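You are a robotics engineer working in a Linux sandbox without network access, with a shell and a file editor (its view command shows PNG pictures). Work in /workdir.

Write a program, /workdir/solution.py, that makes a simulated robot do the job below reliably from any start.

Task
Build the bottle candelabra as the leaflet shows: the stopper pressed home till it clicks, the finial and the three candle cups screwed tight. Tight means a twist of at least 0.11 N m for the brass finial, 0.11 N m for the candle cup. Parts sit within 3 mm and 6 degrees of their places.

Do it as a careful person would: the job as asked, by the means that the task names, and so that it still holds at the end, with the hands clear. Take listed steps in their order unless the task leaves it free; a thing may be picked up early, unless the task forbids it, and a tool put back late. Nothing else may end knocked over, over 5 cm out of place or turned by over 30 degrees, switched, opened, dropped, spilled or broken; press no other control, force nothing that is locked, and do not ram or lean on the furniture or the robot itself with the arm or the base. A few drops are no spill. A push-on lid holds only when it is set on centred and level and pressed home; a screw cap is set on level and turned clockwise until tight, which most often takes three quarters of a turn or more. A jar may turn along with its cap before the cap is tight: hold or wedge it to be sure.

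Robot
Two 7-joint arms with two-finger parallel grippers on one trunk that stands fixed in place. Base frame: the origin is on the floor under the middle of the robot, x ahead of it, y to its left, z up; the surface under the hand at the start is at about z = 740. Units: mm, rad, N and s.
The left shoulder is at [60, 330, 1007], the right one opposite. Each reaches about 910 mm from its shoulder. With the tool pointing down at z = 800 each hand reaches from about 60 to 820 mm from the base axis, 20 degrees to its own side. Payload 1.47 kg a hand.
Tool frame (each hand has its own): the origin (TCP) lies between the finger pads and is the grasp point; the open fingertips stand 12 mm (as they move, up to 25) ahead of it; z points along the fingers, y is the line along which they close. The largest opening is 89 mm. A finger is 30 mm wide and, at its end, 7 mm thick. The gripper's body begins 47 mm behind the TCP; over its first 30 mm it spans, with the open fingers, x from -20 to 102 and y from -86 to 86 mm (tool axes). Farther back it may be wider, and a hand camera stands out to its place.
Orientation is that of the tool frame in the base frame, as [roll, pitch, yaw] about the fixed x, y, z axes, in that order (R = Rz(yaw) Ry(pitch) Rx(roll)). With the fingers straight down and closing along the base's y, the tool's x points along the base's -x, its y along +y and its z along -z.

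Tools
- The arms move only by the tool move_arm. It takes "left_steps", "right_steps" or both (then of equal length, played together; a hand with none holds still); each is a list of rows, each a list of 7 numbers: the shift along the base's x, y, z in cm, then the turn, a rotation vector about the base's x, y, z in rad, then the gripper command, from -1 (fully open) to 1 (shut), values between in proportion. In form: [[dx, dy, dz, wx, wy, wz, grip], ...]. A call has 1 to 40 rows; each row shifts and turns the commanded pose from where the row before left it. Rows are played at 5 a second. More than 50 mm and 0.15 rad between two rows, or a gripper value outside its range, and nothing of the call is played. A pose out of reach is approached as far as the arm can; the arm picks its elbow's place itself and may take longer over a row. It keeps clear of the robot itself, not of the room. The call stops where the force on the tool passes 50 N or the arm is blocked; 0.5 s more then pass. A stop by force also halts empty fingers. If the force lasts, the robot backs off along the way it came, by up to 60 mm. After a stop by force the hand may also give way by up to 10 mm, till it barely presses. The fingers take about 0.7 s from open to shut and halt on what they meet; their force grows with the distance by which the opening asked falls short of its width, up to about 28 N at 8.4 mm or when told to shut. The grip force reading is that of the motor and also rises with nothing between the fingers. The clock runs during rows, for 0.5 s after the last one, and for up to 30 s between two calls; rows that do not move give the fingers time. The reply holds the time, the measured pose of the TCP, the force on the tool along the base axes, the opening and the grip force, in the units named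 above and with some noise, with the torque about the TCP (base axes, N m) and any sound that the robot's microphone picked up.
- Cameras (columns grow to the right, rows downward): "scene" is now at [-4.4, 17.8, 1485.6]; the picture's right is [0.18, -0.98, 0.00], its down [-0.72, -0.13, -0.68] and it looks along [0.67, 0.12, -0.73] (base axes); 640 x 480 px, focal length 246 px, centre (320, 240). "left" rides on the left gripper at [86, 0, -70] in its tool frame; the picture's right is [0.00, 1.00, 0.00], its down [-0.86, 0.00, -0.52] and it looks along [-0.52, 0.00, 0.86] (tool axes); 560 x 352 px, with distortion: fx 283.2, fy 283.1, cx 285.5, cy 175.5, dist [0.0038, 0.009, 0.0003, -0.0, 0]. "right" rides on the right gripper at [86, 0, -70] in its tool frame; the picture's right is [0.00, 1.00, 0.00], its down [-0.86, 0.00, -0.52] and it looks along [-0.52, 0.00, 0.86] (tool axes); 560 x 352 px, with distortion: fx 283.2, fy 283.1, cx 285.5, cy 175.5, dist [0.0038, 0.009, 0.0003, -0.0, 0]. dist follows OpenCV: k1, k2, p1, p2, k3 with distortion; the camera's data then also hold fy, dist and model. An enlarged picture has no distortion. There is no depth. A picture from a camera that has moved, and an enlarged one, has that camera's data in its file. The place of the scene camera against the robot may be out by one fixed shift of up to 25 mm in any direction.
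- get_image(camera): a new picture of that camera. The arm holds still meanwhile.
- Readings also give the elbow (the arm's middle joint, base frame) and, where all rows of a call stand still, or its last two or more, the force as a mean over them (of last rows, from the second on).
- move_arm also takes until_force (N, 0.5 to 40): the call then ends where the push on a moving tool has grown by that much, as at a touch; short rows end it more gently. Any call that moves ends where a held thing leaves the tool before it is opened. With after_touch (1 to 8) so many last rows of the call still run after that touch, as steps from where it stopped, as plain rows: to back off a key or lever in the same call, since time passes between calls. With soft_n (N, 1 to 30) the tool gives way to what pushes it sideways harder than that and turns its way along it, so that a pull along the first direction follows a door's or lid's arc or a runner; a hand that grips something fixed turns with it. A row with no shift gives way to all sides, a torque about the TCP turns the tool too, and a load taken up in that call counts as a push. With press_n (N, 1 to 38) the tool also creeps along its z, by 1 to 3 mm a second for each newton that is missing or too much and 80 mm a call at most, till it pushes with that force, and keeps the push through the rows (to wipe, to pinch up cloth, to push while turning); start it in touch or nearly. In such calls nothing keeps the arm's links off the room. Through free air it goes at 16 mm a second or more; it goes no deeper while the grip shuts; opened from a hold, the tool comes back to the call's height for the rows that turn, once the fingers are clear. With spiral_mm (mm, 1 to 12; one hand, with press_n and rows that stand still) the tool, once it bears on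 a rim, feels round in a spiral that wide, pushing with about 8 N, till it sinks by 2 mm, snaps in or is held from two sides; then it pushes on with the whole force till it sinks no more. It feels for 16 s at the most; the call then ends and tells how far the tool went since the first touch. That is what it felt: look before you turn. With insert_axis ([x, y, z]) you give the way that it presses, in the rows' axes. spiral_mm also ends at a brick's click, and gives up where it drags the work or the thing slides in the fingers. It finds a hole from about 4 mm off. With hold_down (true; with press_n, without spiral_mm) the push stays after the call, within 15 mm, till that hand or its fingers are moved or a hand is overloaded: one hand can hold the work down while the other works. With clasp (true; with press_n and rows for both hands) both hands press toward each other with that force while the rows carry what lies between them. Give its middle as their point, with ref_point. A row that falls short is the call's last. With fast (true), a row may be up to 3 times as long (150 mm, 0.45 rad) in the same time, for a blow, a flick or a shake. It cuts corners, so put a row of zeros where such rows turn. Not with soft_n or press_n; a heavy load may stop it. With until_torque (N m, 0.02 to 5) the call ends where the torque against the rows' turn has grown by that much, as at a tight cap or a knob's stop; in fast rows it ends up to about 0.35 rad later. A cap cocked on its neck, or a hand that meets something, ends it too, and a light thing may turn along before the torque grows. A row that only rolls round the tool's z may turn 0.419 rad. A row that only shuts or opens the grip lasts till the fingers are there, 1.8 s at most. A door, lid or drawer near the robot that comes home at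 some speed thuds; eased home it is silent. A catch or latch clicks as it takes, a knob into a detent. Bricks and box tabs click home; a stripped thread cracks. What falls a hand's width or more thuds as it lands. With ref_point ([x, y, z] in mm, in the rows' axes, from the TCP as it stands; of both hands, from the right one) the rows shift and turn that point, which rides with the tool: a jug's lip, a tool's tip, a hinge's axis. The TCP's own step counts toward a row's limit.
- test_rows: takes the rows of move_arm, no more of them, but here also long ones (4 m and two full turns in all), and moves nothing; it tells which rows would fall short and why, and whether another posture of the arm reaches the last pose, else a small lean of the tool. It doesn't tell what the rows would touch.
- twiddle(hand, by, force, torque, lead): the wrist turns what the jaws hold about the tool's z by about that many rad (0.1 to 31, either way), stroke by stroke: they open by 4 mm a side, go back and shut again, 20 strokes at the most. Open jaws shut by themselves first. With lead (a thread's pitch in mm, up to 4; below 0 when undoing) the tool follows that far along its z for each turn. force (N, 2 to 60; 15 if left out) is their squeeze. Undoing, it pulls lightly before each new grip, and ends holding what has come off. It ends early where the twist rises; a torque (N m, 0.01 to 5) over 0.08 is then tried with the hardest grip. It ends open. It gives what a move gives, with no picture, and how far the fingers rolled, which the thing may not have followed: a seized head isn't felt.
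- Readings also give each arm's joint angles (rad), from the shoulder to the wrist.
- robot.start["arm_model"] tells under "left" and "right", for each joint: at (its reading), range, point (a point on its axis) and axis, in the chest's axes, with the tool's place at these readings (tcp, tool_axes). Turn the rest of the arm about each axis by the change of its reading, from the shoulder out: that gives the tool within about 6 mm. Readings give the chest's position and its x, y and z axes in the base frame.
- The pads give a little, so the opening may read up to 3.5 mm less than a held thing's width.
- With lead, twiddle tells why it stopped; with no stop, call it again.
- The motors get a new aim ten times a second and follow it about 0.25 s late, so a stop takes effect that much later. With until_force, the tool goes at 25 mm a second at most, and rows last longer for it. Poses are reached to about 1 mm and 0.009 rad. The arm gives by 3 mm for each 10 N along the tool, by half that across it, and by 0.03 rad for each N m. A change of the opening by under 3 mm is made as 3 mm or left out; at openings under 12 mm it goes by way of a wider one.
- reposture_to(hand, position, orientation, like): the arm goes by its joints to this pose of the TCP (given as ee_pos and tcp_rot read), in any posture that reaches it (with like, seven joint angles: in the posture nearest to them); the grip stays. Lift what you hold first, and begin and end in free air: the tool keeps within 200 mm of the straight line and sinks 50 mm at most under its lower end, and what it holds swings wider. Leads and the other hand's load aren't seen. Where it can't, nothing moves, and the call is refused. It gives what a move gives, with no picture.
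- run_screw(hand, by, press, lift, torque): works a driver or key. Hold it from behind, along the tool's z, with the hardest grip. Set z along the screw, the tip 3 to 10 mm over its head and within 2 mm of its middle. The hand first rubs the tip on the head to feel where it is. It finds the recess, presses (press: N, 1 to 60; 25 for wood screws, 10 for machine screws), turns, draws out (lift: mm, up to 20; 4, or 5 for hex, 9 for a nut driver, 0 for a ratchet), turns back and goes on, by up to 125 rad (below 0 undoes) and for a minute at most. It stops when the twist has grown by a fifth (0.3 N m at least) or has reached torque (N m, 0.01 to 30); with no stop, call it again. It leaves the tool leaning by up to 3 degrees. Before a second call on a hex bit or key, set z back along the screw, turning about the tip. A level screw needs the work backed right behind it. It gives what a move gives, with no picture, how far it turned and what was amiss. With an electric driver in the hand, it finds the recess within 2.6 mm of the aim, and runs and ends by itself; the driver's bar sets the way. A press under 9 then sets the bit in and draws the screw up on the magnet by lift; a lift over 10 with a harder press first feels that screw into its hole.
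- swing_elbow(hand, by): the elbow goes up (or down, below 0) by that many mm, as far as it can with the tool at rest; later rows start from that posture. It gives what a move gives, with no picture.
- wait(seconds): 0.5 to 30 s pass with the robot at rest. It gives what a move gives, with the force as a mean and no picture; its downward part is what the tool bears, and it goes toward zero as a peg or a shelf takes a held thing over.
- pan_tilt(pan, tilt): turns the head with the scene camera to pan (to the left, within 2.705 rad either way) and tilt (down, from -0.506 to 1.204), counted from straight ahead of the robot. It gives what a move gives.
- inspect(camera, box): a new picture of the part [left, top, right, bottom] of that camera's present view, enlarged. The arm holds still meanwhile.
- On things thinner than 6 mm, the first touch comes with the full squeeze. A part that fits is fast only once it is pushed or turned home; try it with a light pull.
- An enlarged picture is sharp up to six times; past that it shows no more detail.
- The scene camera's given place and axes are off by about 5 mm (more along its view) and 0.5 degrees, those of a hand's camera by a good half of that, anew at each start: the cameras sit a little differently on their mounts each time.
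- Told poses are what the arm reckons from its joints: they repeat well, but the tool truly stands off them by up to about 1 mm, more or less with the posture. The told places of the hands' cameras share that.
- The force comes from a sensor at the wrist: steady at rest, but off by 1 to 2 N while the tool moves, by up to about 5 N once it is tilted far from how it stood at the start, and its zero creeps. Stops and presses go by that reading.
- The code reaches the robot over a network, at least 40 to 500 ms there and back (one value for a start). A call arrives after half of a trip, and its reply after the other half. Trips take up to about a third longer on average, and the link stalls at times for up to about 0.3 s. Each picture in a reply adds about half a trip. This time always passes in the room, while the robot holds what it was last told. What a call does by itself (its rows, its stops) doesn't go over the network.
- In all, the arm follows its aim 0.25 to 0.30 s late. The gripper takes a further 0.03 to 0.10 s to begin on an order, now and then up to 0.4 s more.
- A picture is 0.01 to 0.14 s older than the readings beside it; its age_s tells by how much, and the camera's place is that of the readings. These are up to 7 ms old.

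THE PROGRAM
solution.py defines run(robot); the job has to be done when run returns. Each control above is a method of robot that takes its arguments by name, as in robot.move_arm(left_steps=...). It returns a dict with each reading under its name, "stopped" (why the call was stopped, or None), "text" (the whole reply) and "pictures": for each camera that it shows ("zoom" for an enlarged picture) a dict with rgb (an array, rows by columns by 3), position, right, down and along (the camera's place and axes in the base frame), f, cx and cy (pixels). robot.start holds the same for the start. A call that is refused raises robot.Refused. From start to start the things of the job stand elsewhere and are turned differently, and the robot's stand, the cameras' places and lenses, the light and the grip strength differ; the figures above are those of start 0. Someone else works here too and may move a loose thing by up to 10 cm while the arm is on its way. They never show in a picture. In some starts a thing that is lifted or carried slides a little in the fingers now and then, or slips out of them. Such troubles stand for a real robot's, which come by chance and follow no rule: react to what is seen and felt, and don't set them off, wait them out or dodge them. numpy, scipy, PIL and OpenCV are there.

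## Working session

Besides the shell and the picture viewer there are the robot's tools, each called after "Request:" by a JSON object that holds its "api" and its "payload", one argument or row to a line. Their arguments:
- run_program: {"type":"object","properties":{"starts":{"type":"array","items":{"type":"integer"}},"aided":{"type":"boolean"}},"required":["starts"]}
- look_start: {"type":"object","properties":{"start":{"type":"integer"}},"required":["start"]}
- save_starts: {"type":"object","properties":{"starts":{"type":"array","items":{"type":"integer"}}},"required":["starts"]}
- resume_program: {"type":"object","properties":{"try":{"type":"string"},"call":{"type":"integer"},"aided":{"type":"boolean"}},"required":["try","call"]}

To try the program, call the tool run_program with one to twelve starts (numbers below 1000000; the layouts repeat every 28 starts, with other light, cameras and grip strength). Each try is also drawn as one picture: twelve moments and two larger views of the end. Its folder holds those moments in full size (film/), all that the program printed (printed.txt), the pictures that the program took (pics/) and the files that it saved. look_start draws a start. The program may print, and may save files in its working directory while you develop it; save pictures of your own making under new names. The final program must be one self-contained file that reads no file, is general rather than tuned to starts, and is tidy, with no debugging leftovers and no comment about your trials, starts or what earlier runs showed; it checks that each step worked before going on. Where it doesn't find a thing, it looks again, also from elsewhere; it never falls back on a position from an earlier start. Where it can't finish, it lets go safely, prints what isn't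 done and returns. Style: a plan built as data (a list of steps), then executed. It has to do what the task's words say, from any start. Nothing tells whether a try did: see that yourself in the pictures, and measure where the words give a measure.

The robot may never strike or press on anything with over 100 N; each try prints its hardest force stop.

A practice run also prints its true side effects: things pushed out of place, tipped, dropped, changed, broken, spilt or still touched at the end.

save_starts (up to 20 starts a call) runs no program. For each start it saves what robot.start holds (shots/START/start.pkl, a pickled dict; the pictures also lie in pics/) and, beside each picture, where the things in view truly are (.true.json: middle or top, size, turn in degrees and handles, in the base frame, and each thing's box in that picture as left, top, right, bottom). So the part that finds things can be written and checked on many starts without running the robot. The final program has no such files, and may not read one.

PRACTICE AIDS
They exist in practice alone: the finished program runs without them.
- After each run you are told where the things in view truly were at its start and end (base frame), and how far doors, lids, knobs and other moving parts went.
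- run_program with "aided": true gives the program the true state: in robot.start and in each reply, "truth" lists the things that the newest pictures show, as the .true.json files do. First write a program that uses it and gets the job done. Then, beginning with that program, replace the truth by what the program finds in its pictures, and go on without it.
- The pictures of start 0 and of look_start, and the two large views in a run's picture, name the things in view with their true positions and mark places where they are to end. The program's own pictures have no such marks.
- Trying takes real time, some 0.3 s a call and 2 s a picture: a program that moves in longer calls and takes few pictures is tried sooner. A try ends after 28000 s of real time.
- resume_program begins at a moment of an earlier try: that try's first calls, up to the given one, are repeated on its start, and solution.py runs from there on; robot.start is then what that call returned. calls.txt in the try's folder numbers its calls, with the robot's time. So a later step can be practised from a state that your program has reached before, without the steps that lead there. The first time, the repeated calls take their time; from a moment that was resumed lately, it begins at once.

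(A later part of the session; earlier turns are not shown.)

```bash
cd /workdir && cat src/55_handling.py
```

```text
# ---------------------------------------------------------------- picking up and putting down

STANDOFF = 50.0
PICK_ROOMS = 24.0, 12.0
LEAST_TILT, MOST_TILT = -33.0, 68.0


def facing(part):
    """The azimuth that a grip on the part has to follow."""
    if part.lies:
        return float(np.degrees(np.arctan2(part.axis[1], part.axis[0])))
    return part.yaw if part.shape is BRACKET else 0.0


def girth(part):
    """How wide the part is where it is gripped."""
    return 2 * part.shape.radius if part.lies else KINDS[part.shape].width


def grasp(part, azimuth, tilt):
    """The pose at which the shut fingers hold the part. Tilted fingers reach down to it with one corner."""
    kind, pose = KINDS[part.shape], Pose(part.p, azimuth, tilt)
    lowest = min(part.lowest, BOARD_TOP) + 1.2
    if part.lies:
        waist = part.at(kind.waist)
        corners = np.array([[x, 0, finger_reach(girth(part))] for x in (-15, 15)]) @ pose.R.T
        p = level(waist) + (max(lowest, part.middle[2] - 14) - corners[:, 2].min()) * UP
        along = level(part.axis)
        return replace(pose, p=p - along * ((p + corners - waist) @ part.axis).min() / (along @ along))
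    tip = part.at(kind.grip if part.stands else part.shape.height - kind.grip) - kind.before * heading(azimuth)
    pose = replace(pose, p=tip).no_lower_than(lowest)
    return pose.shifted(-pose.R @ [-15 * np.clip(tilt / 30, -1, 1), 0, finger_reach(kind.width)])


def best_rest(held):
    """The least lean at which a part so held can be put down, and the hand's tilt for that."""
    upright = upright_tilt(held)
    for lean in (0, *KINDS[held.shape].leans):
        for tilt in (wrap(upright - lean), wrap(upright + lean)):
            if LEAST_TILT - 5 <= tilt <= MOST_TILT + 5:
                return lean, float(np.clip(tilt, LEAST_TILT, MOST_TILT))
    return 180, float(np.clip(upright, LEAST_TILT, MOST_TILT))


@dataclass(eq=False)
class Grip:
    """A way to pick a part up; room is how much wider than it the fingers open."""
    hand: Hand
    part: Body
    pose: Pose
    room: float

    @property
    def lean(self):
        """The least lean at which it can put the part down."""
        return best_rest(self.part.within(self.pose.p, self.pose.R))[0]


class Handling(Bench):
    """Gets loose parts into a hand, wherever and however they have come to rest."""

    def __init__(self, robot):
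        super().__init__(robot)
        self.failed_fetches = 0

    def free_grip(self, hand, part, tilt, azimuths=None, least_clearance=2):
        """The handiest grip at that tilt that is in reach and clear of the other things, or None."""
        liked = hand.bearing(part.p) + min(KINDS[part.shape].swing, 0) + self.swing
        if azimuths is None:
            azimuths = part.yaw + np.arange(-300, 301, 120) if part.shape is BRACKET else liked + np.arange(-120, 121, 15)
        poses = [grasp(part, azimuth, tilt) for azimuth in sorted(azimuths, key=lambda a: abs(a - liked))]
        poses = [pose for pose in poses if hand.reaches(pose) and hand.reaches(pose.shifted(STANDOFF * UP))]
        for room, clearance in ((PICK_ROOMS[0], 8), (PICK_ROOMS[0], 3), (PICK_ROOMS[1], least_clearance)):
            for pose in poses:
                if self.headroom(hand, pose, girth(part) + room, clearance, None if part.lies else part) <= pose.p[2]:
                    return Grip(hand, part, pose, room)
        return None

    def usual_grip(self, part):
        """The grip with which the part can be fitted, or None."""
        kind = KINDS[part.shape]
        return self.free_grip(self.hands[kind.side], part, kind.tilt) if part.stands else None

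    def other_grips(self, part, least_clearance=2):
        """Grips of either hand on the part; first those that can turn it farthest upright."""
        sides = [facing(part) + k + np.array([-360, 0, 360]) for k in (0, 180)] if part.lies else [None]
        hands = sorted(self.hands.values(), key=lambda hand: abs(hand.bearing(part.p)))
        grips = [self.free_grip(hand, part, tilt, azimuths, least_clearance)
                 for tilt, hand, azimuths in product((0, 42, MOST_TILT, LEAST_TILT), hands, sides)]
        return sorted(filter(None, grips), key=lambda grip: grip.lean)

    def leads_on(self, part):
        """Whether a part that rests like this can be picked up to be fitted, or to be turned farther upright."""
        if part.stands:
            return self.usual_grip(part) is not None
        return any(grip.lean < part.lean - 20 for grip in self.other_grips(part))

    def pick_up(self, grip):
        hand, part, name = grip.hand, grip.part, KINDS[grip.part.shape].name
        self.park(self.other(hand))
        self.approach(hand, grip.pose.shifted(STANDOFF * UP), girth(part) + grip.room)
        seen = self.locate(hand, part, LOOSE_SLACK, reach=8)
        if not seen:
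            raise Mishap(f"the {name} is not where it was seen")
        pose = grasp(seen, grip.pose.azimuth + wrap(facing(seen) - facing(part)), grip.pose.tilt)
        hand.settle(pose.shifted(STANDOFF * UP))
        if hand.descend(pose, 5, 6) > 3:
            raise Mishap(f"something is in the way to the {name}")
        between = self.locate(hand, seen, LOOSE_SLACK, reach=2.5)
        if not between or distance(between, seen) > 4:
            raise Mishap(f"the {name} is no longer between the fingers")
        hand.play([SHUT])
        if abs(hand.width - girth(part)) > 4:
            raise Mishap(f"the fingers missed the {name}")
        hand.held = between.within(*hand.frame)
        self.loose.remove(part)

    def free_rests(self, hand):
        """Poses, the handiest first, at which the held part rests on a free spot among the parts' homes.

        It stands there if it can, and else lies with its top toward the robot.
        """
        kind, (lean, tilt) = KINDS[hand.held.shape], best_rest(hand.held)
        spots = np.unique([40 * np.round(level(a.p + b.p) / 80) for a, b in product(self.homes, repeat=2)], axis=0)
        options = []
        for spot, swing in product(spots, range(-180, 181, 20)):
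            pose = Pose(spot, hand.bearing(spot) + swing, tilt)
            load = hand.held.out_of(pose.p, pose.R)
            awkward = 500 * load.axis @ heading(hand.bearing(spot)) if lean else abs(swing)
            options.append((awkward + np.linalg.norm(level(spot - SHOULDERS[kind.side])), pose.shifted(level(spot - load.middle))))
        for _, pose in sorted(options, key=lambda option: option[0]):
            lowest = min(hand.held.out_of(pose.p, pose.R).lowest, hand.discs(pose, hand.width)[:, 3].min() - 1)
            pose = pose.shifted((BOARD_TOP - lowest) * UP)
            if hand.reaches(pose) and hand.reaches(pose.shifted(STANDOFF * UP)):
                if self.headroom(hand, pose, hand.width + PICK_ROOMS[1], 15) <= pose.p[2]:
                    yield pose

    def put_down(self, hand):
        self.park(self.other(hand))
        poses = list(islice(self.free_rests(hand), 40))
        if not poses:
            raise Mishap(f"there is no room for the {KINDS[hand.held.shape].name}")
        pose = next((pose for pose in poses if self.leads_on(hand.held.out_of(pose.p, pose.R))), poses[0])
        self.approach(hand, pose.shifted(25 * UP))
        hand.descend(pose.shifted(-1 * UP), 2, 3.5)
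        self.loose.append(hand.load)
        hand.open(min(hand.width + PICK_ROOMS[1], WIDE_OPEN))

    def fetch(self, part):
        """Brings a part that is fallen or hard to get at to a free spot, and turns it as far upright as it can."""
        grips = self.other_grips(part) or self.other_grips(part, least_clearance=-4)
        if not grips:
            raise Mishap(f"the {KINDS[part.shape].name} cannot be got at")
        grip = grips[self.failed_fetches % len(grips)]
        self.failed_fetches += 1
        self.pick_up(grip)
        self.failed_fetches = 0
        grip.hand.lift(STANDOFF, 15)
        load = self.locate(grip.hand, grip.hand.load, HELD_SLACK)
        if load:
            grip.hand.held = load.within(*grip.hand.frame)
        self.put_down(grip.hand)

    def choose(self, shape):
        """The part of that shape that is easiest to get."""
        if self.stale:
            self.survey()
        parts = [body for body in self.loose if body.shape is shape]
        if not parts:
            raise Mishap(f"no {KINDS[shape].name} is to be seen")
        return min(parts, key=lambda body: (not self.usual_grip(body), distance(body, self.body("foot"))))

    def take(self, shape):
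        """Gets a part of that shape into the hand that fits it; gives that hand."""
        for _ in range(4):
            part = self.choose(shape)
            grip = self.usual_grip(part)
            if grip:
                self.pick_up(grip)
                return grip.hand
            self.fetch(part)
        raise Mishap(f"the {KINDS[shape].name} does not stand up")

    def clear(self, hand):
        """Leaves the hand empty and at rest."""
        if hand.held:
            self.put_down(hand)
        elif hand.opening == SHUT and hand is not self.steadier:
            hand.open(min(hand.width + PICK_ROOMS[0], WIDE_OPEN))
        self.park(hand)

    def clear_hands(self):
        for hand in sorted(self.hands.values(), key=lambda hand: hand is self.steadier):
            self.clear(hand)

    def give_up(self):
        """Clears each hand as far as that can be done."""
        for hand in 3 * list(self.hands.values()):
            try:
                self.clear(hand)
            except Mishap as mishap:
                print(f"Going clear: {mishap}.")
```

```bash
cd /workdir && cat src/60_job.py src/70_plan.py
```

```text
# ---------------------------------------------------------------- the job

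ASIDE, HOVER = 32.0, 12.0
STROKE_ROOM = 12.0
NUDGES = (0, 0), (0, 0), (1.2, 0), (-1.2, 0), (0, 1.2), (0, -1.2), (2.4, 0), (-2.4, 0)
MOST_PRESS = 38.0
TWIST_SNUG, TWIST_TIGHT, TWIST_GUARD = 0.08, 0.15, 0.2
LAST_STROKE = 24.0


class Job(Handling):
    """The steps of the plan. Each checks its own result and raises Mishap if that is wrong."""

    def get_ready(self):
        for side, hand in self.hands.items():
            hand.calibrate()
            hand.reposture(RESTS[side])

    def line_up(self, hand, name, attempt):
        """Sees the held part and its base from beside the base, then sets the one just over the other.

        Gives the pose at which the part would rest on its base; None if either wasn't seen.
        """
        place = PLACES[name]
        base = self.body(place.on)

        def holding_at(point):
            azimuth = hand.bearing(base.p) + KINDS[place.shape].swing
            if place.shape is BRACKET:
                azimuth -= wrap(hand.load.yaw + azimuth - hand.aim.azimuth, 120)
            return hand.pose_with_load_at(point, azimuth)

        away = heading(holding_at(base.p).azimuth + 180 + SWINGS[attempt % len(SWINGS)])
        self.approach(hand, holding_at(base.at(base.shape.height + HOVER) + ASIDE * away))
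        if place.thread:
            self.steady(self.other(hand))
        load = self.locate(hand, hand.load, HELD_SLACK, reach=4 + attempt)
        base = load and self.locate(hand, base, FITTED_SLACK, reach=5 + attempt)
        if not base:
            return None
        hand.held = load.within(*hand.frame)
        if place.on in self.anchors:
            self.anchor(place.on, base)
        mouth = base.at(base.shape.height) + turn(UP, hand.aim.azimuth) @ [*NUDGES[attempt], 0]
        hand.move(holding_at(mouth + HOVER * UP), 20)
        hand.settle(holding_at(mouth + 3.5 * UP))
        return holding_at(mouth - (base.shape.height - place.seat - place.play) * UP)

    def thread_catches(self, hand, free_push):
        """Bears lightly on the stud, gives the first stroke, and tries the hold with a light pull."""
        for _ in range(6):
            if hand.push - free_push > 1.2:
                break
            hand.lift(-1)
        about = hand.load.p
        hand.play(helix(hand.aim, self.sweep(hand, hand.aim, about)[0], about, PITCH))
        for _ in range(4):
            hand.lift(3, 1.5)
            if free_push - hand.push > 1.8:
                hand.ease()
                return True
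        return False

    def note_fitted(self, name, seen):
        """Counts the part as built if it was seen on its place; tells whether it was."""
        if not seen:
            return False
        off, play = seen.middle - self.body(name).middle, PLACES[name].play
        if seen.lean > 6 or np.linalg.norm(level(off)) > 6 or abs(off[2] - play / 2) > 5 + play / 2:
            return False
        if name not in self.built:
            self.built.append(name)
        if seen.shape is BRACKET:
            self.anchor(name, seen)
        return True

    def sits(self, name, side):
        """Looks with that side's hand whether the part is on its place; if it doesn't seem so, once more from aside."""
        part = self.body(name)
        variants = [part.shifted(PLACES[name].play * UP)]
        if part.shape is BRACKET:
            variants = [part.turned(turn(UP, yaw), part.p) for yaw in range(5, 120, 5)]
        looks = (self.look_over(self.hands[side], part, SEATED_SLACK, 5, variants, swing) for swing in np.roll(SWINGS, -self.setbacks)[:2])
        return any(self.note_fitted(name, seen) for seen in looks)

    def recover(self):
        """Clears the hands after a setback. The loose parts and the bracket's turn then have to be seen anew."""
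        self.stale = True
        self.clear_hands()
        if "bracket" in self.built:
            self.sits("bracket", "right")

    def set_on(self, name):
        """Sets a part on its base; one with a thread is turned till that has caught."""
        place = PLACES[name]
        kind = KINDS[place.shape]
        if name in self.begun and self.sits(name, kind.side):
            return
        self.built = [other for other in self.built if other != name]
        hand = self.take(place.shape)
        self.begun.add(name)
        for attempt in range(len(NUDGES)):
            pose = self.line_up(hand, name, attempt)
            free_push = hand.push
            if pose and hand.descend(pose, 1.5, 3.5) < 4.5 and (not place.thread or self.thread_catches(hand, free_push)):
                break
        else:
            raise Mishap(f"the {kind.name} does not go onto its place")
        part = hand.load
        hand.open(kind.width + (STROKE_ROOM if place.thread else PICK_ROOMS[0]))
        upright = Body(part.shape, level(part.middle) + part.p[2] * UP, turn(UP, part.yaw))
        if not self.note_fitted(name, self.locate(hand, upright, SEATED_SLACK, variants=[part])):
            raise Mishap(f"the {kind.name} does not sit on its place")

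    def press_home(self, name):
        """Presses on the stopper's flange, with a fingertip on each side of its stud, till it clicks."""
        if self.setbacks:
            self.set_on(name)
        hand, straddle = self.hands[KINDS[STOPPER].side], 13.0
        stopper = self.body(name).shifted(PLACES[name].play * UP)
        azimuth = hand.bearing(stopper.p) + KINDS[STOPPER].swing + self.swing
        self.approach(hand, Pose(stopper.at(FLANGE_TOP + 8 + finger_reach(straddle)), azimuth, 0), 50, but=stopper)
        stopper = self.locate(hand, stopper, FITTED_SLACK)
        if not stopper:
            raise Mishap("the stopper is not to be seen in the bottle")
        touch = Pose(stopper.at(FLANGE_TOP + finger_reach(straddle)), azimuth, 0)
        hand.play([straddle])
        hand.settle(touch.shifted(5 * UP))
        free_push, clicked = hand.push, False
        for _ in range(16):
            hand.lift(-3, 1.5)
            clicked = "snap" in hand.heard or "click" in hand.heard
            if clicked or hand.push - free_push > MOST_PRESS:
                break
        hand.move(touch.shifted(8 * UP), 6)
        if not clicked:
            raise Mishap("the stopper did not click")

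    def sweep(self, hand, pose, about):
        """The least and the most azimuth between which a hand so posed can swing round about."""
        middle = hand.bearing(about)
        span = 55 if pose.tilt > 10 else 180
        reached = [a for a in middle + np.arange(-span, span + 1, 5) if hand.reaches(pose.swung_to(a, about))]
        if len(reached) < 4:
            raise Mishap("the thread is out of reach")
        return reached[0], reached[-1]

    def stroke(self, hand, grip, azimuth, about, kind, **guard):
        """Takes hold at grip, turns on to azimuth and lets go.

        Gives the twist that the part bore in the end, and whether the guard ended the stroke.
        """
        hand.play([*helix(grip.swung_to(hand.aim.azimuth, about), grip.azimuth, about), SHUT])
        if abs(hand.width - kind.width) > 4:
            raise Mishap(f"the fingers missed the {kind.name}")
        stopped = hand.play(helix(hand.aim, azimuth, about, PITCH), **guard)
        borne = hand.twist(about)
        hand.open(kind.width + STROKE_ROOM)
        return borne - hand.twist(about), stopped

    def screw_tight(self, name):
        """Turns the part stroke by stroke while the other hand holds the bottle; a short stroke proves it tight."""
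        if self.setbacks:
            self.set_on(name)
        place = PLACES[name]
        kind = KINDS[place.shape]
        hand, opening = self.hands[kind.side], kind.width + STROKE_ROOM
        part = self.body(name).shifted(place.play * UP)
        if np.linalg.norm(hand.aim.p - part.p) > 60:
            self.approach(hand, grasp(part, hand.bearing(part.p) + kind.swing, kind.tilt), opening + 10)
        self.steady(self.other(hand))
        part = self.locate(hand, part, HELD_SLACK, variants=[self.body(name)])
        if not part:
            raise Mishap(f"the {kind.name} is not to be seen on its stud")
        grip, about = grasp(part, hand.aim.azimuth, kind.tilt), part.at(kind.grip)
        hand.settle(grip)
        hand.open(opening)
        last, first = self.sweep(hand, grip, about)
        middle = hand.bearing(about) + min(kind.swing, 0)
        turned, snug = 0.0, False
        while turned < 360 * (place.play / PITCH + 2):
            start, end, guard = (middle + LAST_STROKE, middle, {}) if snug else (first, last, {"until_torque": TWIST_GUARD})
            sunk = grip.swung_to(start, about).shifted(-PITCH * turned / 360 * UP)
            twist, stopped = self.stroke(hand, sunk, end, about, kind, **guard)
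            if snug and twist >= TWIST_TIGHT:
                return
            turned += start - hand.aim.azimuth
            snug = stopped or twist >= TWIST_SNUG
        raise Mishap(f"the {kind.name} does not get tight")

    def square_bracket(self, side):
        """Turns the bottle till one arm of the bracket points away from the robot; that side's hand watches."""
        holder = self.other(self.hands[side])
        for _ in range(4):
            if not self.sits("bracket", side):
                raise Mishap("the bracket is not to be seen on the bottle")
            bracket = self.body("bracket")
            if abs(bracket.yaw) < 1.5:
                return
            self.steady(holder)
            holder.play(helix(holder.aim, holder.aim.azimuth - bracket.yaw, self.body("bottle").p))
            self.anchor("bracket", bracket.turned(turn(UP, -bracket.yaw), bracket.p))
        raise Mishap("the bracket does not turn with the bottle")

    def check(self):
        """A last look at each candle; one that is missing is set in again. Then both hands go clear."""
        for n in ARMS:
            self.set_on(f"candle {n}")
        self.clear_hands()


# ---------------------------------------------------------------- the plan

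PLAN = [
    ("calibrate the hand cameras and raise the elbows", Job.get_ready),
    ("find the foot and the parts", Job.survey),
    ("set the bottle into the foot", Job.set_on, "bottle"),
    ("set the stopper into the bottle", Job.set_on, "stopper"),
    ("press the stopper home", Job.press_home, "stopper"),
    ("set the bracket on the stopper", Job.set_on, "bracket"),
    ("start the finial on its thread", Job.set_on, "finial"),
    ("screw the finial tight", Job.screw_tight, "finial"),
    ("square the bracket for the pans", Job.square_bracket, "left"),
    *[(f"set pan {n} on its stud", Job.set_on, f"pan {n}") for n in ARMS],
    *[step for n in ARMS for step in ((f"start cup {n} on its thread", Job.set_on, f"cup {n}"),
                                      (f"screw cup {n} tight", Job.screw_tight, f"cup {n}"))],
    ("square the bracket for the candles", Job.square_bracket, "right"),
    *[(f"stand candle {n} in its cup", Job.set_on, f"candle {n}") for n in ARMS],
    ("check the candelabra and go clear", Job.check),
]
TRIES = 8


def carry_out(job, words, action, *arguments):
    """Tries one step of the plan till it is done; tells whether it is."""
    for job.setbacks in range(TRIES):
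        try:
            if job.setbacks:
                job.recover()
            action(job, *arguments)
            return True
        except Mishap as mishap:
            print(f"Trying to {words}: {mishap}.")
    return False


def run(robot):
    job = Job(robot)
    for number, step in enumerate(PLAN):
        if not carry_out(job, *step):
            job.give_up()
            print("Not done:", "; ".join(words for words, *_ in PLAN[number:]) + ".")
            return
    print("The candelabra is built.")
```

```bash
cd /workdir && cat src/10_shapes.py src/11_parts.py src/28_arm.py src/22_search.py
```

```text
# ---------------------------------------------------------------- the parts' shapes

class Shape:
    """A set of cone rings. A profile runs from the bottom, up the outside, to the inside.

    Its points are (radius, height, drawn); drawn says whether the circle
    there shows as a line even where it isn't part of the contour.
    """

    def __init__(self, *solids):
        rings, corners = [], []
        for profile, origin, axis in solids:
            axis = unit(np.asarray(axis, float))
            points = np.array(profile, float)
            normals = unit(np.diff(points[:, :2], axis=0))[:, ::-1] * [1, -1]
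            for (r0, z0, _), (r1, z1, _) in zip(points, points[1:]):
                rings.append([*origin, *axis, r0, z0, r1, z1 if z1 != z0 else z0 + 0.02])
            for point, before, after in zip(points[1:], normals, normals[1:]):
                corners.append([*origin, *axis, *point, *before, *after])
        self.rings, self.corners = np.array(rings), np.array(corners)
        self.core = self.rings[:, :3] + self.rings[:, 3:6] * self.rings[:, [7, 9]].mean(1, keepdims=True)
        self.core[:, :2] += 0.3 * self.rings[:, [6, 8]].sum(1, keepdims=True) * heading(137 * np.arange(len(rings)))[:, :2]
        which, share = spread_over(np.abs(self.rings[:, 9] - self.rings[:, 7]) / 8)
        which = np.r_[which, np.tile(np.arange(len(rings)), 2)]
        share = np.r_[share[:, 0], np.repeat([0, 1], len(rings))][:, None]
        r, z = np.split((1 - share) * self.rings[which, 6:8] + share * self.rings[which, 8:], 2, axis=1)
        self.hoops = np.unique(np.c_[self.rings[which, :3] + z * self.rings[which, 3:6], self.rings[which, 3:6], r], axis=0)
        self.height = float(self.hoops[:, 2].max())
        self.radius = float((np.hypot(*self.hoops[:, :2].T) + self.hoops[:, 6]).max())

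    def outline(self, eye, spacing):
        """Points, tangents and outward normals of the lines that an eye may see."""
        return [np.concatenate(pair) for pair in zip(self.circles(eye, spacing), self.flanks(eye, spacing))]

    def circles(self, eye, spacing):
        which, share = spread_over(np.maximum(2, 2 * np.pi * self.corners[:, 6] / spacing))
        origin, axis, r, z, drawn, before, after = np.split(self.corners[which], [3, 6, 7, 8, 9, 11], axis=1)
        u = unit(np.cross(axis, [0.6, 0.8, 0.0]))
        out = np.cos(2 * np.pi * share) * u + np.sin(2 * np.pi * share) * np.cross(axis, u)
        points = origin + z * axis + r * out
        before, after = (n[:, :1] * out + n[:, 1:] * axis for n in (before, after))
        facing = [(n * (eye - points)).sum(1) > 0 for n in (before, after)]
        keep = (facing[0] != facing[1]) | (facing[0] & (drawn[:, 0] > 0))
        return points[keep], np.cross(axis, out)[keep], unit(before + after)[keep]

    def flanks(self, eye, spacing):
        origin, axis, r0, z0, r1, z1 = np.split(np.tile(self.rings, (2, 1)), [3, 6, 7, 8, 9], axis=1)
        side = np.repeat([[-1], [1]], len(self.rings), axis=0)
        length = np.hypot(r1 - r0, z1 - z0)
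        nr, nz = (z1 - z0) / length, (r0 - r1) / length
        height = ((eye - origin) * axis).sum(1, keepdims=True)
        aside = eye - origin - height * axis
        cosine = (r0 - nz * (height - z0) / nr) / (np.linalg.norm(aside, axis=1, keepdims=True) + 1e-6)
        out = cosine * unit(aside) + side * np.sqrt(np.maximum(1 - cosine ** 2, 0)) * np.cross(axis, unit(aside))
        start, along = origin + z0 * axis + r0 * out, (r1 - r0) * out + (z1 - z0) * axis
        seen = np.linalg.norm(np.cross(along, unit(eye - start)), axis=1) / spacing
        which, share = spread_over(np.where((nr[:, 0] > 0.05) & (np.abs(cosine[:, 0]) < 1), seen + 0.7, 0))
        return start[which] + share * along[which], unit(along)[which], (nr * out + nz * axis)[which]

    def hides(self, points, eye):
        """For each point: does the shape lie between it and the eye?"""
        origin, axis = self.rings[:, :3], self.rings[:, 3:6]
        r0, z0, r1, z1 = self.rings[:, 6:].T
        slope = (r1 - r0) / (z1 - z0)
        ray = unit(eye - points)
        start = points[:, None] - origin
        z, dz = (start * axis).sum(2), ray @ axis.T
        r, dr = r0 + slope * (z - z0), slope * dz
        a = 1 - dz ** 2 - dr ** 2
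        b = (start * ray[:, None]).sum(2) - z * dz - r * dr
        root = b ** 2 - a * ((start ** 2).sum(2) - z ** 2 - r ** 2)
        hit = np.zeros(root.shape, bool)
        for sign in (-1, 1):
            t = (-b + sign * np.sqrt(np.maximum(root, 0))) / np.where(a == 0, 1e-12, a)
            share = (z + t * dz - z0) / (z1 - z0)
            hit |= (root > 0) & (t > 0.1) & (share >= 0) & (share <= 1)
        return hit.any(1)


def spread_over(counts):
    """Indices repeated by their counts, and for each its even share of the way from 0 to 1."""
    counts = counts.astype(int)
    which = np.repeat(np.arange(len(counts)), counts)
    return which, ((np.arange(len(which)) - (np.cumsum(counts) - counts)[which] + 0.5) / counts[which])[:, None]


def lathe(*profile, at=(0, 0, 0), axis=(0, 0, 1)):
    return profile, at, axis


def bracket_shape():
    solids = [lathe((3.6, 0, 0), (12.6, 0, 1), (12.6, 16, 1), (3.6, 16, 1), (3.6, 0, 0))]
    bends = [(11, 9), (28, 5.2), (44, 4.1), (59, 6.1), (68.5, 13), (ARM, 21)]
    for arm in map(heading, (0, 120, 240)):
        knots = [r * arm + z * UP for r, z in bends]
        for a, b in zip(knots, knots[1:]):
            solids.append(lathe((3.3, 0, 0), (3.3, np.linalg.norm(b - a), 0), at=a, axis=b - a))
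        solids.append(lathe(*STUD_PROFILE, at=ARM * arm))
    return Shape(*solids)


ARM = 72.0
STUD_PROFILE = (3.3, 20, 0), (10, 25.5, 0), (10, 28, 1), (2.9, 28, 1), (2.9, 35.6, 0), (2, 37, 1), (0, 37, 0)
STUD = Shape(lathe(*STUD_PROFILE))
FOOT = Shape(lathe((0, 0, 0), (74.8, 0, 1), (74.9, 11.9, 0), (70.5, 16.4, 0), (46.5, 23, 0), (38, 35.1, 1),
                   (31.4, 35.1, 1), (29.6, 33.4, 0), (29.6, 10.4, 1), (0, 10.4, 0)))
BOTTLE = Shape(lathe((0, 0, 0), (26.5, 0, 0), (28.9, 4.4, 0), (29.2, 31.6, 1), (29.3, 45.7, 1), (29.3, 58.1, 1),
                     (29.4, 74, 1), (28.9, 86.7, 1), (25.8, 96, 0), (21.4, 104, 1), (15, 122.6, 1), (12.3, 133.4, 0),
                     (13.7, 136.3, 0), (13.7, 140.5, 0), (12.1, 143.4, 0), (13.1, 147.2, 0), (11.7, 150, 0),
                     (0, 150, 0)))
STOPPER = Shape(lathe((0, 0, 0), (6.6, 0, 1), (8.2, 3, 0), (8.2, 22, 0), (14.9, 22, 1), (14.9, 32.5, 1), (12.6, 33.8, 0),
                      (2.9, 33.8, 1), (2.9, 54.3, 0), (2, 55.8, 1), (0, 55.8, 0)))
BRACKET = bracket_shape()
FINIAL = Shape(lathe((0, 0, 0), (9.6, 0, 1), (11.1, 1.8, 0), (11, 14.2, 1), (7.9, 16, 0), (5.4, 16.2, 1),
                     (6.5, 22.2, 0), (4.9, 28.2, 0), (0, 32.2, 0)))
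PAN = Shape(lathe((3.5, 0, 0), (20.9, 0, 1), (23.9, 3.3, 0), (23.9, 10.8, 1), (22.6, 10.8, 1), (22.6, 4, 0),
                  (19.5, 2.2, 0), (3.5, 2.2, 1), (3.5, 0, 0)))
CUP = Shape(lathe((0, 0, 0), (8.9, 0, 1), (9, 7.6, 0), (12.6, 12.5, 1), (12.6, 30.5, 0), (13.4, 33.4, 1),
                  (10.9, 33.4, 1), (9.8, 31, 0), (9.7, 13.6, 1), (0, 13.6, 0)))
CANDLE = Shape(lathe((0, 0, 0), (8, 0, 1), (9.3, 2, 0), (9.3, 66.4, 1), (4.5, 70.1, 0), (0.7, 70.6, 0),
                     (0.7, 77.2, 1), (0, 77.2, 0)))
FINGER_EDGES = [((-11, -0.15, -0.7), (11, -0.15, -0.7)), ((-15.1, 0, -33), (-15.1, 0, -4)),
                ((15.1, 7.05, -16), (15.1, 7.05, -3)), ((15, 2.3, -1.3), (15, 6.3, -1.3))]



# ---------------------------------------------------------------- the arms

ELBOW_UP = [0.0, 0.3, 0.0, 1.8, 0.0, 0.7, 0.0]                      # joint angles, rad
EASY_RANGES = np.array([[-2.1, 2.1], [-1.0, 1.6], [-1.4, 1.4], [0.65, 3.0], [-1.8, 1.8], [-1.5, 2.8], [-3.0, 3.0]])
ELBOW_OUT = 150.0


class Arm:
    """A model of an arm's joints. It follows a way as the robot does, with the least motion of the joints."""

    def __init__(self, model, chest):
        self.zero, self.axes, self.points = np.array(model["at"]), unit(np.array(model["axis"])), chest + model["point"]
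        self.tool = chest + model["tcp"], np.transpose(model["tool_axes"])
        self.shoulder = self.points[0]

    def posed(self, angles):
        """The joints' points and axes, and the tool's place and axes."""
        R, shift, joints = np.eye(3), np.zeros(3), []
        spins = Rotation.from_rotvec(self.axes * (angles - self.zero)[:, None]).as_matrix()
        for point, axis, spin in zip(self.points, self.axes, spins):
            joints.append((shift + R @ point, R @ axis))
            R = R @ spin
            shift = joints[-1][0] - R @ point
        return *np.swapaxes(joints, 0, 1), shift + R @ self.tool[0], R @ self.tool[1]

    def strain(self, angles, poses):
        """Over 1 if on that way a joint leaves its easy range, the elbow swings far out or the tool falls short."""
        worst = 0.0
        for pose in poses:
            for _ in range(4):
                points, axes, p, R = self.posed(angles)
                jacobian = np.c_[np.cross(axes, p - points) / 1000, axes].T
                error = np.r_[(pose.p - p) / 1000, Rotation.from_matrix(pose.R @ R.T).as_rotvec()]
                angles = angles + jacobian.T @ np.linalg.solve(jacobian @ jacobian.T + 4e-4 * np.eye(6), error)
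            bent = np.abs(2 * angles - EASY_RANGES.sum(1)) / np.ptp(EASY_RANGES, axis=1)
            out = (abs(points[3, 1]) - abs(self.shoulder[1])) / ELBOW_OUT
            worst = max(worst, *bent, out, 200 * np.linalg.norm(error))
        return worst

def edge_field(view, blur):
    """Per pixel, the direction of the edges nearby, as the cosine and sine of twice their normal's angle."""
    smooth = cv2.GaussianBlur(view.channels, (0, 0), max(0.3, blur / 2.5))
    gx, gy = (cv2.Sobel(smooth, -1, *order, scale=max(1.4, blur) / 8) for order in ((1, 0), (0, 1)))
    xx, yy, xy = ((a * b).sum(2) for a, b in ((gx, gx), (gy, gy), (gx, gy)))
    directions = np.dstack([xx - yy, 2 * xy]) / (xx + yy + (2.5 * FAINT_EDGE) ** 2)[..., None]
    return cv2.GaussianBlur(directions, (0, 0), max(0.6, blur / 2.5))


def colour_mask(view, colour):
    hsv = cv2.cvtColor(view.rgb / 255, cv2.COLOR_RGB2HSV)
    hsv[..., 0] = wrap(hsv[..., 0])
    return ((hsv >= colour[0]) & (hsv <= colour[1])).all(2).astype(np.float32)


def search(view, poses, colour, centre, radius, count):
    """The likeliest places within radius of centre for any of these bodies, each kept at its height and turn."""
    centre = np.array([*centre[:2], poses[0].middle[2]])
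    step = float(np.clip(poses[0].shape.radius / 9, 1.6, 3.5))
    size = float(np.clip(view.pixel_size(centre), 0.15, 1.5))
    directions, mask = edge_field(view, step / size), colour_mask(view, colour)
    half = int(min(radius, 0.15 * view.f * size, 40 * step) / step) + 1
    offsets = step * np.mgrid[-half:half + 1, -half:half + 1, :1].reshape(3, -1).T
    pitch = (2 * half + 1) * step
    rings = int(radius / pitch + 0.5)
    found = []
    for tile in centre + pitch * np.mgrid[-rings:rings + 1, -rings:rings + 1, :1].reshape(3, -1).T:
        grid = tile + offsets
        grid = grid[view.inside(view.project(grid)) & (np.linalg.norm(grid - centre, axis=1) < radius)]
        for screen in view.screens:
            grid = grid[~screen.hides(grid, view.eye)]
        for pose in poses if len(grid) else ():
            shifts = (grid - pose.middle) * [1, 1, 0]
            core = pose.p + pose.shape.core @ pose.R.T
            shares = sample(mask, view.project(core + shifts[:, None]), cv2.BORDER_CONSTANT).mean(1)
            shifts, shares = shifts[shares > 0.35], shares[shares > 0.35]
            if not len(shifts):
                continue
            body = replace(pose, p=pose.p + shifts.mean(0))
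            own, normals = view.lines(body, spacing=max(4.0, 2 * step / size), whole=True)
            twice = np.c_[normals[:, 0] ** 2 - normals[:, 1] ** 2, 2 * normals[:, 0] * normals[:, 1]]
            pixels = view.project(pose.p + own @ pose.R.T + shifts[:, None])
            scores = (sample(directions, pixels, cv2.BORDER_CONSTANT) * twice).sum(2).mean(1) * np.sqrt(shares)
            for _ in range(3):
                best = scores.argmax()
                found.append(replace(pose, p=pose.p + shifts[best], match=float(scores[best])))
                scores[np.linalg.norm(shifts - shifts[best], axis=1) < 6 * step] = -1
    return apart([body for body in found if body.match > 0.12], 5 * step)[:count]


def apart(bodies, gap):
    """The bodies, best match first, without those that lie within gap of a better one."""
    kept = []
    for body in sorted(bodies, key=lambda b: -b.match):
        if all(np.linalg.norm(level(body.middle - other.middle)) > gap for other in kept):
            kept.append(body)
    return kept
```

```bash
cd /workdir && cat src/20_vision.py; cat dev/lg.sh; cat dev/hook_drop.py; ls dev runs
```

```text
# ---------------------------------------------------------------- seeing

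@dataclass(eq=False)
class Body:
    """A shape at a place: p is the middle of its bottom, R its axes."""
    shape: Shape
    p: np.ndarray
    R: np.ndarray = field(default_factory=lambda: np.eye(3))
    match: float = 0.0

    @property
    def axis(self):
        return self.R[:, 2]

    @property
    def lean(self):
        return float(np.degrees(np.arccos(np.clip(self.R[2, 2], -1, 1))))

    @property
    def stands(self):
        return self.lean < 25

    @property
    def lies(self):
        return 25 <= self.lean <= 155

    @property
    def yaw(self):
        return float(np.degrees(np.arctan2(self.R[1, 0], self.R[0, 0])))

    @property
    def middle(self):
        return self.at(self.shape.height / 2)

    def at(self, height):
        return self.p + height * self.axis

    def shifted(self, shift):
        return replace(self, p=self.p + shift)

    def turned(self, R, about):
        return replace(self, p=about + R @ (self.p - about), R=R @ self.R)

    def flipped(self):
        return self.turned(turn(self.R[:, 1], 180), self.middle)

    def out_of(self, p, R):
        """The body, given in the frame (p, R), in the frame that p and R are given in."""
        return replace(self, p=p + R @ self.p, R=R @ self.R)

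    def within(self, p, R):
        return self.out_of(-p @ R, R.T)

    def discs(self):
        """Rows of x, y, radius, bottom and top that together cover the body."""
        centres, axes, radii = np.split(self.shape.hoops, [3, 6], axis=1)
        centres = self.p + centres @ self.R.T
        rise = radii[:, 0] * np.sqrt(np.maximum(1 - (axes @ self.R[2]) ** 2, 0))
        return np.c_[centres[:, :2], radii, centres[:, 2] - rise, centres[:, 2] + rise]

    @property
    def lowest(self):
        return float(self.discs()[:, 3].min())

    def resting_on(self, height):
        return self.shifted((height - self.lowest) * UP)

    def hides(self, points, eye):
        return self.shape.hides((points - self.p) @ self.R, (eye - self.p) @ self.R)


def distance(body, other):
    return float(np.linalg.norm(body.middle - other.middle))


@dataclass(eq=False)
class Block:
    """A box from low to high in the frame (p, R): a stand-in for a finger."""
    p: np.ndarray
    R: np.ndarray
    low: tuple
    high: tuple

    def hides(self, points, eye):
        start = (points - self.p) @ self.R
        ray = (eye - points) @ self.R + 1e-9
        a, b = (self.low - start) / ray, (self.high - start) / ray
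        return np.maximum(np.minimum(a, b).max(1), 0) < np.minimum(np.maximum(a, b).min(1), 1)


def finger_reach(opening):
    """How far the fingertips stand ahead of the TCP."""
    return float(np.interp(opening, [0, 14, 30, 40, 48, 55, 70, 89], [24.2, 24.8, 24.4, 23.6, 22.8, 21.7, 18, 11.9]))


def finger_blocks(p, R, opening):
    tip, blocks = finger_reach(opening), []
    for half_width, inner, outer, front, back in ((15.7, -0.7, 8, -0.7, 50), (13, 7, 15, 13, 50), (20, 4, 45, 36, 75)):
        for side in (-1, 1):
            low, high = sorted(side * (opening / 2 + y) for y in (inner, outer))
            blocks.append(Block(p, R, (-half_width, low, tip - back), (half_width, high, tip - front)))
    return blocks


def fingertips(opening):
    """The straight edges of both fingertips, in the tool frame."""
    edges = []
    for side in (-1, 1):
        for ends in FINGER_EDGES:
            a, b = (np.array([x, side * (opening / 2 + y), finger_reach(opening) + z]) for x, y, z in ends)
            edges.append(lathe((0.01, 0, 0), (0.01, np.linalg.norm(b - a), 0), (0, 0, 0), at=a, axis=b - a))
    return Shape(*edges)


class View:
    """One undistorted picture, taken from eye; the rows of axes are its right, down and along."""

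    def __init__(self, picture, eye, axes, screens=()):
        self.rgb = cv2.GaussianBlur(np.asarray(picture["rgb"], np.float32), (0, 0), 0.8)
        self.channels = np.dstack([self.rgb, 200 * np.ptp(self.rgb, axis=2) / (self.rgb.max(2) + 30)])
        self.f, self.centre = float(picture["f"]), np.array([picture["cx"], picture["cy"]]) - 0.5
        self.eye, self.axes, self.screens = eye, axes, list(screens)

    def project(self, points):
        local = (points - self.eye) @ self.axes.T
        return self.centre + self.f * local[..., :2] / np.maximum(local[..., 2:], 1.0)

    def inside(self, pixels, margin=0):
        rows, columns = self.rgb.shape[:2]
        return ((pixels >= margin) & (pixels <= np.array([columns, rows]) - 1 - margin)).all(-1)

    def ground_point(self, height):
        """Where the ray through the middle of the picture comes down to that height."""
        ray = np.r_[(np.array(self.rgb.shape[1::-1]) / 2 - self.centre) / self.f, 1] @ self.axes
        return self.eye + ray * (height - self.eye[2]) / ray[2]

    def pixel_size(self, point):
        return max(float((point - self.eye) @ self.axes[2]), 1.0) / self.f

    def lines(self, body, others=(), spacing=4.0, whole=False):
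        """The body's edge points (in its own frame) and their normals in the picture.

        They are those in sight, or with whole all that the body doesn't hide itself.
        """
        own, tangents, normals = body.shape.outline((self.eye - body.p) @ body.R,
                                                    spacing * self.pixel_size(body.middle))
        points = body.p + own @ body.R.T
        pixels = self.project(points)
        keep = np.flatnonzero(self.inside(pixels, 3) | whole)
        lifted = points + 0.25 * normals @ body.R.T
        for screen in [body] if whole else [body, *others, *self.screens]:
            keep = keep[~screen.hides(lifted[keep], self.eye)]
        along = unit(self.project(points[keep] + 0.1 * tangents[keep] @ body.R.T) - pixels[keep])
        return own[keep], along[:, ::-1] * [1, -1]

    def edge_offsets(self, pixels, normals, reach):
        """How far along each normal the best edge within reach lies, and how clear it is (0 to 1)."""
        steps = np.arange(-reach - 1, reach + 1.01, 0.5)
        line = pixels[:, None] + steps[:, None] * normals[:, None]
        along = normals[:, None, ::-1] * [1, -1]
        colour = sum(sample(self.channels, line + k * along) for k in (-1.5, 0, 1.5)) / 3
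        slope = np.linalg.norm(colour[:, 2:] - colour[:, :-2], axis=2)
        left, middle, right = slope[:, :-2], slope[:, 1:-1], slope[:, 2:]
        clear = ((middle > left) & (middle >= right)) * middle ** 2 / (middle ** 2 + FAINT_EDGE ** 2)
        merit = clear * middle ** 0.3 * np.exp(-0.5 * (steps[2:-2] / (0.7 * reach)) ** 2)
        best = np.arange(len(pixels)), merit.argmax(1)
        bend = np.minimum(left[best] - 2 * middle[best] + right[best], -1e-6)
        shift = np.clip(0.25 * (left[best] - right[best]) / bend, -0.25, 0.25)
        return steps[2:-2][best[1]] + shift, clear[best]


FAINT_EDGE = 4.0


def sample(image, pixels, border=cv2.BORDER_REPLICATE):
    pixels = pixels.astype(np.float32)
    return cv2.remap(image, pixels[..., 0], pixels[..., 1], cv2.INTER_LINEAR, borderMode=border)


def fit(view, body, slack, others=(), start=1.5):
    """The body, moved till its edges lie on those of the view; its match is the share of them that was found.

    slack tells how far it may be off: sideways, in height, in lean and in yaw.
    The edges are first sought within start, then nearer and nearer.
    """
    side, height, lean, yaw = slack
    spread = np.array([side, side, height, *np.radians([lean, lean, yaw])])
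    size = view.pixel_size(body.middle)
    widest = float(np.clip(start / size, 2.5, 30))
    moved = np.zeros(6)
    for reach in np.round(2 * np.geomspace(widest, 1.8, 5 + int(widest / 5))) / 2:
        own, normals = view.lines(body, others)
        if len(own) < 8:
            return replace(body, match=0.0)
        arms = own @ body.R.T
        local = (body.p + arms - view.eye) @ view.axes.T
        offsets, clear = view.edge_offsets(view.project(body.p + arms), normals, reach)
        by_shift = np.c_[normals, -(normals * local[:, :2]).sum(1) / local[:, 2]] * view.f / local[:, 2:] @ view.axes
        matrix = np.c_[by_shift, np.cross(arms - body.shape.height / 2 * body.axis, by_shift)]
        noise = np.hypot(0.4, 0.08 / size) * np.sqrt(max(len(own), 20) / 20)
        step = np.zeros(6)
        for width in (0.6 * reach, 0.4 * reach, 0.3 * reach):
            weighted = matrix.T * clear / (1 + ((offsets - matrix @ step) / width) ** 2) ** 2 / noise ** 2
            step = np.linalg.solve(weighted @ matrix + np.diag(spread ** -2.0), weighted @ offsets - moved / spread ** 2)
        moved += step
        hits = (np.abs(offsets - matrix @ step) < 1.0) & (clear > 0.4)
        body = body.turned(Rotation.from_rotvec(step[3:]).as_matrix(), body.middle).shifted(step[:3])
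    return replace(body, match=float(hits.sum() / max(len(hits), 25)))


def best_fit(view, body, slack, others=(), start=1.5):
    """Like fit, but also more narrowly and from places round about: rims have double edges that a fit may mix up."""
    best = fit(view, body, slack, others, start)
    shifts = start * 0.7 * np.r_[heading(np.arange(0, 360, 60)), [UP, -UP]] * [1, 1, min(slack[1], 1)]
    for guess, reach in [(body, start / 3)] + [(body.shifted(shift), start) for shift in shifts]:
        if best.match > 0.92:
            break
        other = fit(view, guess, slack, others, reach)
        if other.match > best.match + 0.03:
            best = other
    return best


#!/bin/bash
# lg.sh run from to [all]
sed -E 's/ \|\| E=/ E=/; s/ tool=\[[^]]*\]//; s/ T=\[[^]]*\]//g; s/\(the readings.*measured one//' /workdir/runs/$1/log.txt | awk -v a="$2" -v b="$3" '/^== /{s=$2} s>=a && s<=b' | grep -v -E "look_round|settle|^      [A-Z]+ m=0.(8|9).* lean=[0-9] " | if [ -z "$4" ]; then sed -E 's/ E=.*//' | grep -v -E "reposture_to"; else cat; fi | cut -c1-${W:-190}
_DROP = dict(left=0, rng=None)
_play0 = Hand.play
def _play(s, items, **guard):
    names = [f.name for f in _tb.extract_stack()]
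    if _DROP['left'] and s.held and 'line_up' in names and 'travel' in names:
        _DROP['left'] -= 1
        k = 1 + int(_DROP['rng'].random() ** 1.3 * (len(items) - 1))
        _log(f'   DROP after row {k} of {len(items)} at {_f(items[k - 1].p)}')
        return _play0(s, items[:k] + [min(s.width + 8, 89), SHUT, SHUT], **guard)
    return _play0(s, items, **guard)
Hand.play = _play
def _hook(job, k):
    if _DROP['rng'] is None:
        _DROP['rng'] = np.random.default_rng(int(abs(job.hands['left'].robot.start['pictures']['scene']['position'][0]) * 1000) + DEV.get('salt', 0))
    _DROP['left'] = DEV['drops'].get(k, 0)
DEV['hook'] = _hook
_carry1 = carry_out
def carry_out(job, words, *rest):
    if [s[0] for s in PLAN].index(words) in DEV.get('skip', ()): return True
    return _carry1(job, words, *rest)
_carry2 = carry_out
def carry_out(job, words, *rest):
    k = [s[0] for s in PLAN].index(words)
    if k == 18 and 13 in DEV.get('skip', ()):
        for n in ARMS: PLACES[f'cup {n}'].seat += 4.2
    if k >= 19 and k < 22 and PLACES[rest[1]].on not in job.built: return True
    ok = _carry2(job, words, *rest)
    if not ok and k >= 9:
        _log('   STEP FAILED'); print('step failed', k); job.give_up(); job.stale = True
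        return True
    return ok
dev:
build.py
bundle.py
cams.pkl
cond.py
e1.py
e10.py
e11.py
e12.py
e13.py
e14.py
e15.py
e16.py
e2.py
e3.py
e4.py
e5.py
e6.py
e7.py
e8.py
e9.py
harness.py
hook_drop.py
ikem.py
kin.py
lg.sh
lib0.py
lib1.py
mock0.py
mock1.py
mock2.py
montage.py
mounts.pkl
old_vision.py
rect.py
slides.py
vis.py

runs:
002_start1
004_start1
005_start1
006_start1
007_start1
008_start1
009_start1
010_start1
011_start1
012_start1
013_start1
014_start1
015_start1
016_start1
017_start0
017_start2
017_start3
017_start4
017_start5
017_start6
018_start2
018_start3
018_start4
018_start5
019_start2
019_start3
019_start4
019_start5
020_start2
020_start3
020_start4
020_start5
021_start10
021_start11
021_start12
021_start5
021_start6
021_start7
021_start8
021_start9
022_start0
022_start10
022_start11
022_start12
022_start2
022_start3
022_start4
022_start5
022_start6
022_start7
022_start8
022_start9
023_start0
023_start2
023_start3
023_start4
024_start1
024_start10
024_start7
024_start9
025_start1
025_start10
025_start7
025_start9
026_start1
026_start10
026_start7
026_start9
027_start1
028_start1
028_start10
028_start7
028_start9
029_start2
029_start5
029_start6
029_start8
030_start11
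030_start12
030_start3
030_start4
031_start0
031_start11
031_start3
031_start4
```

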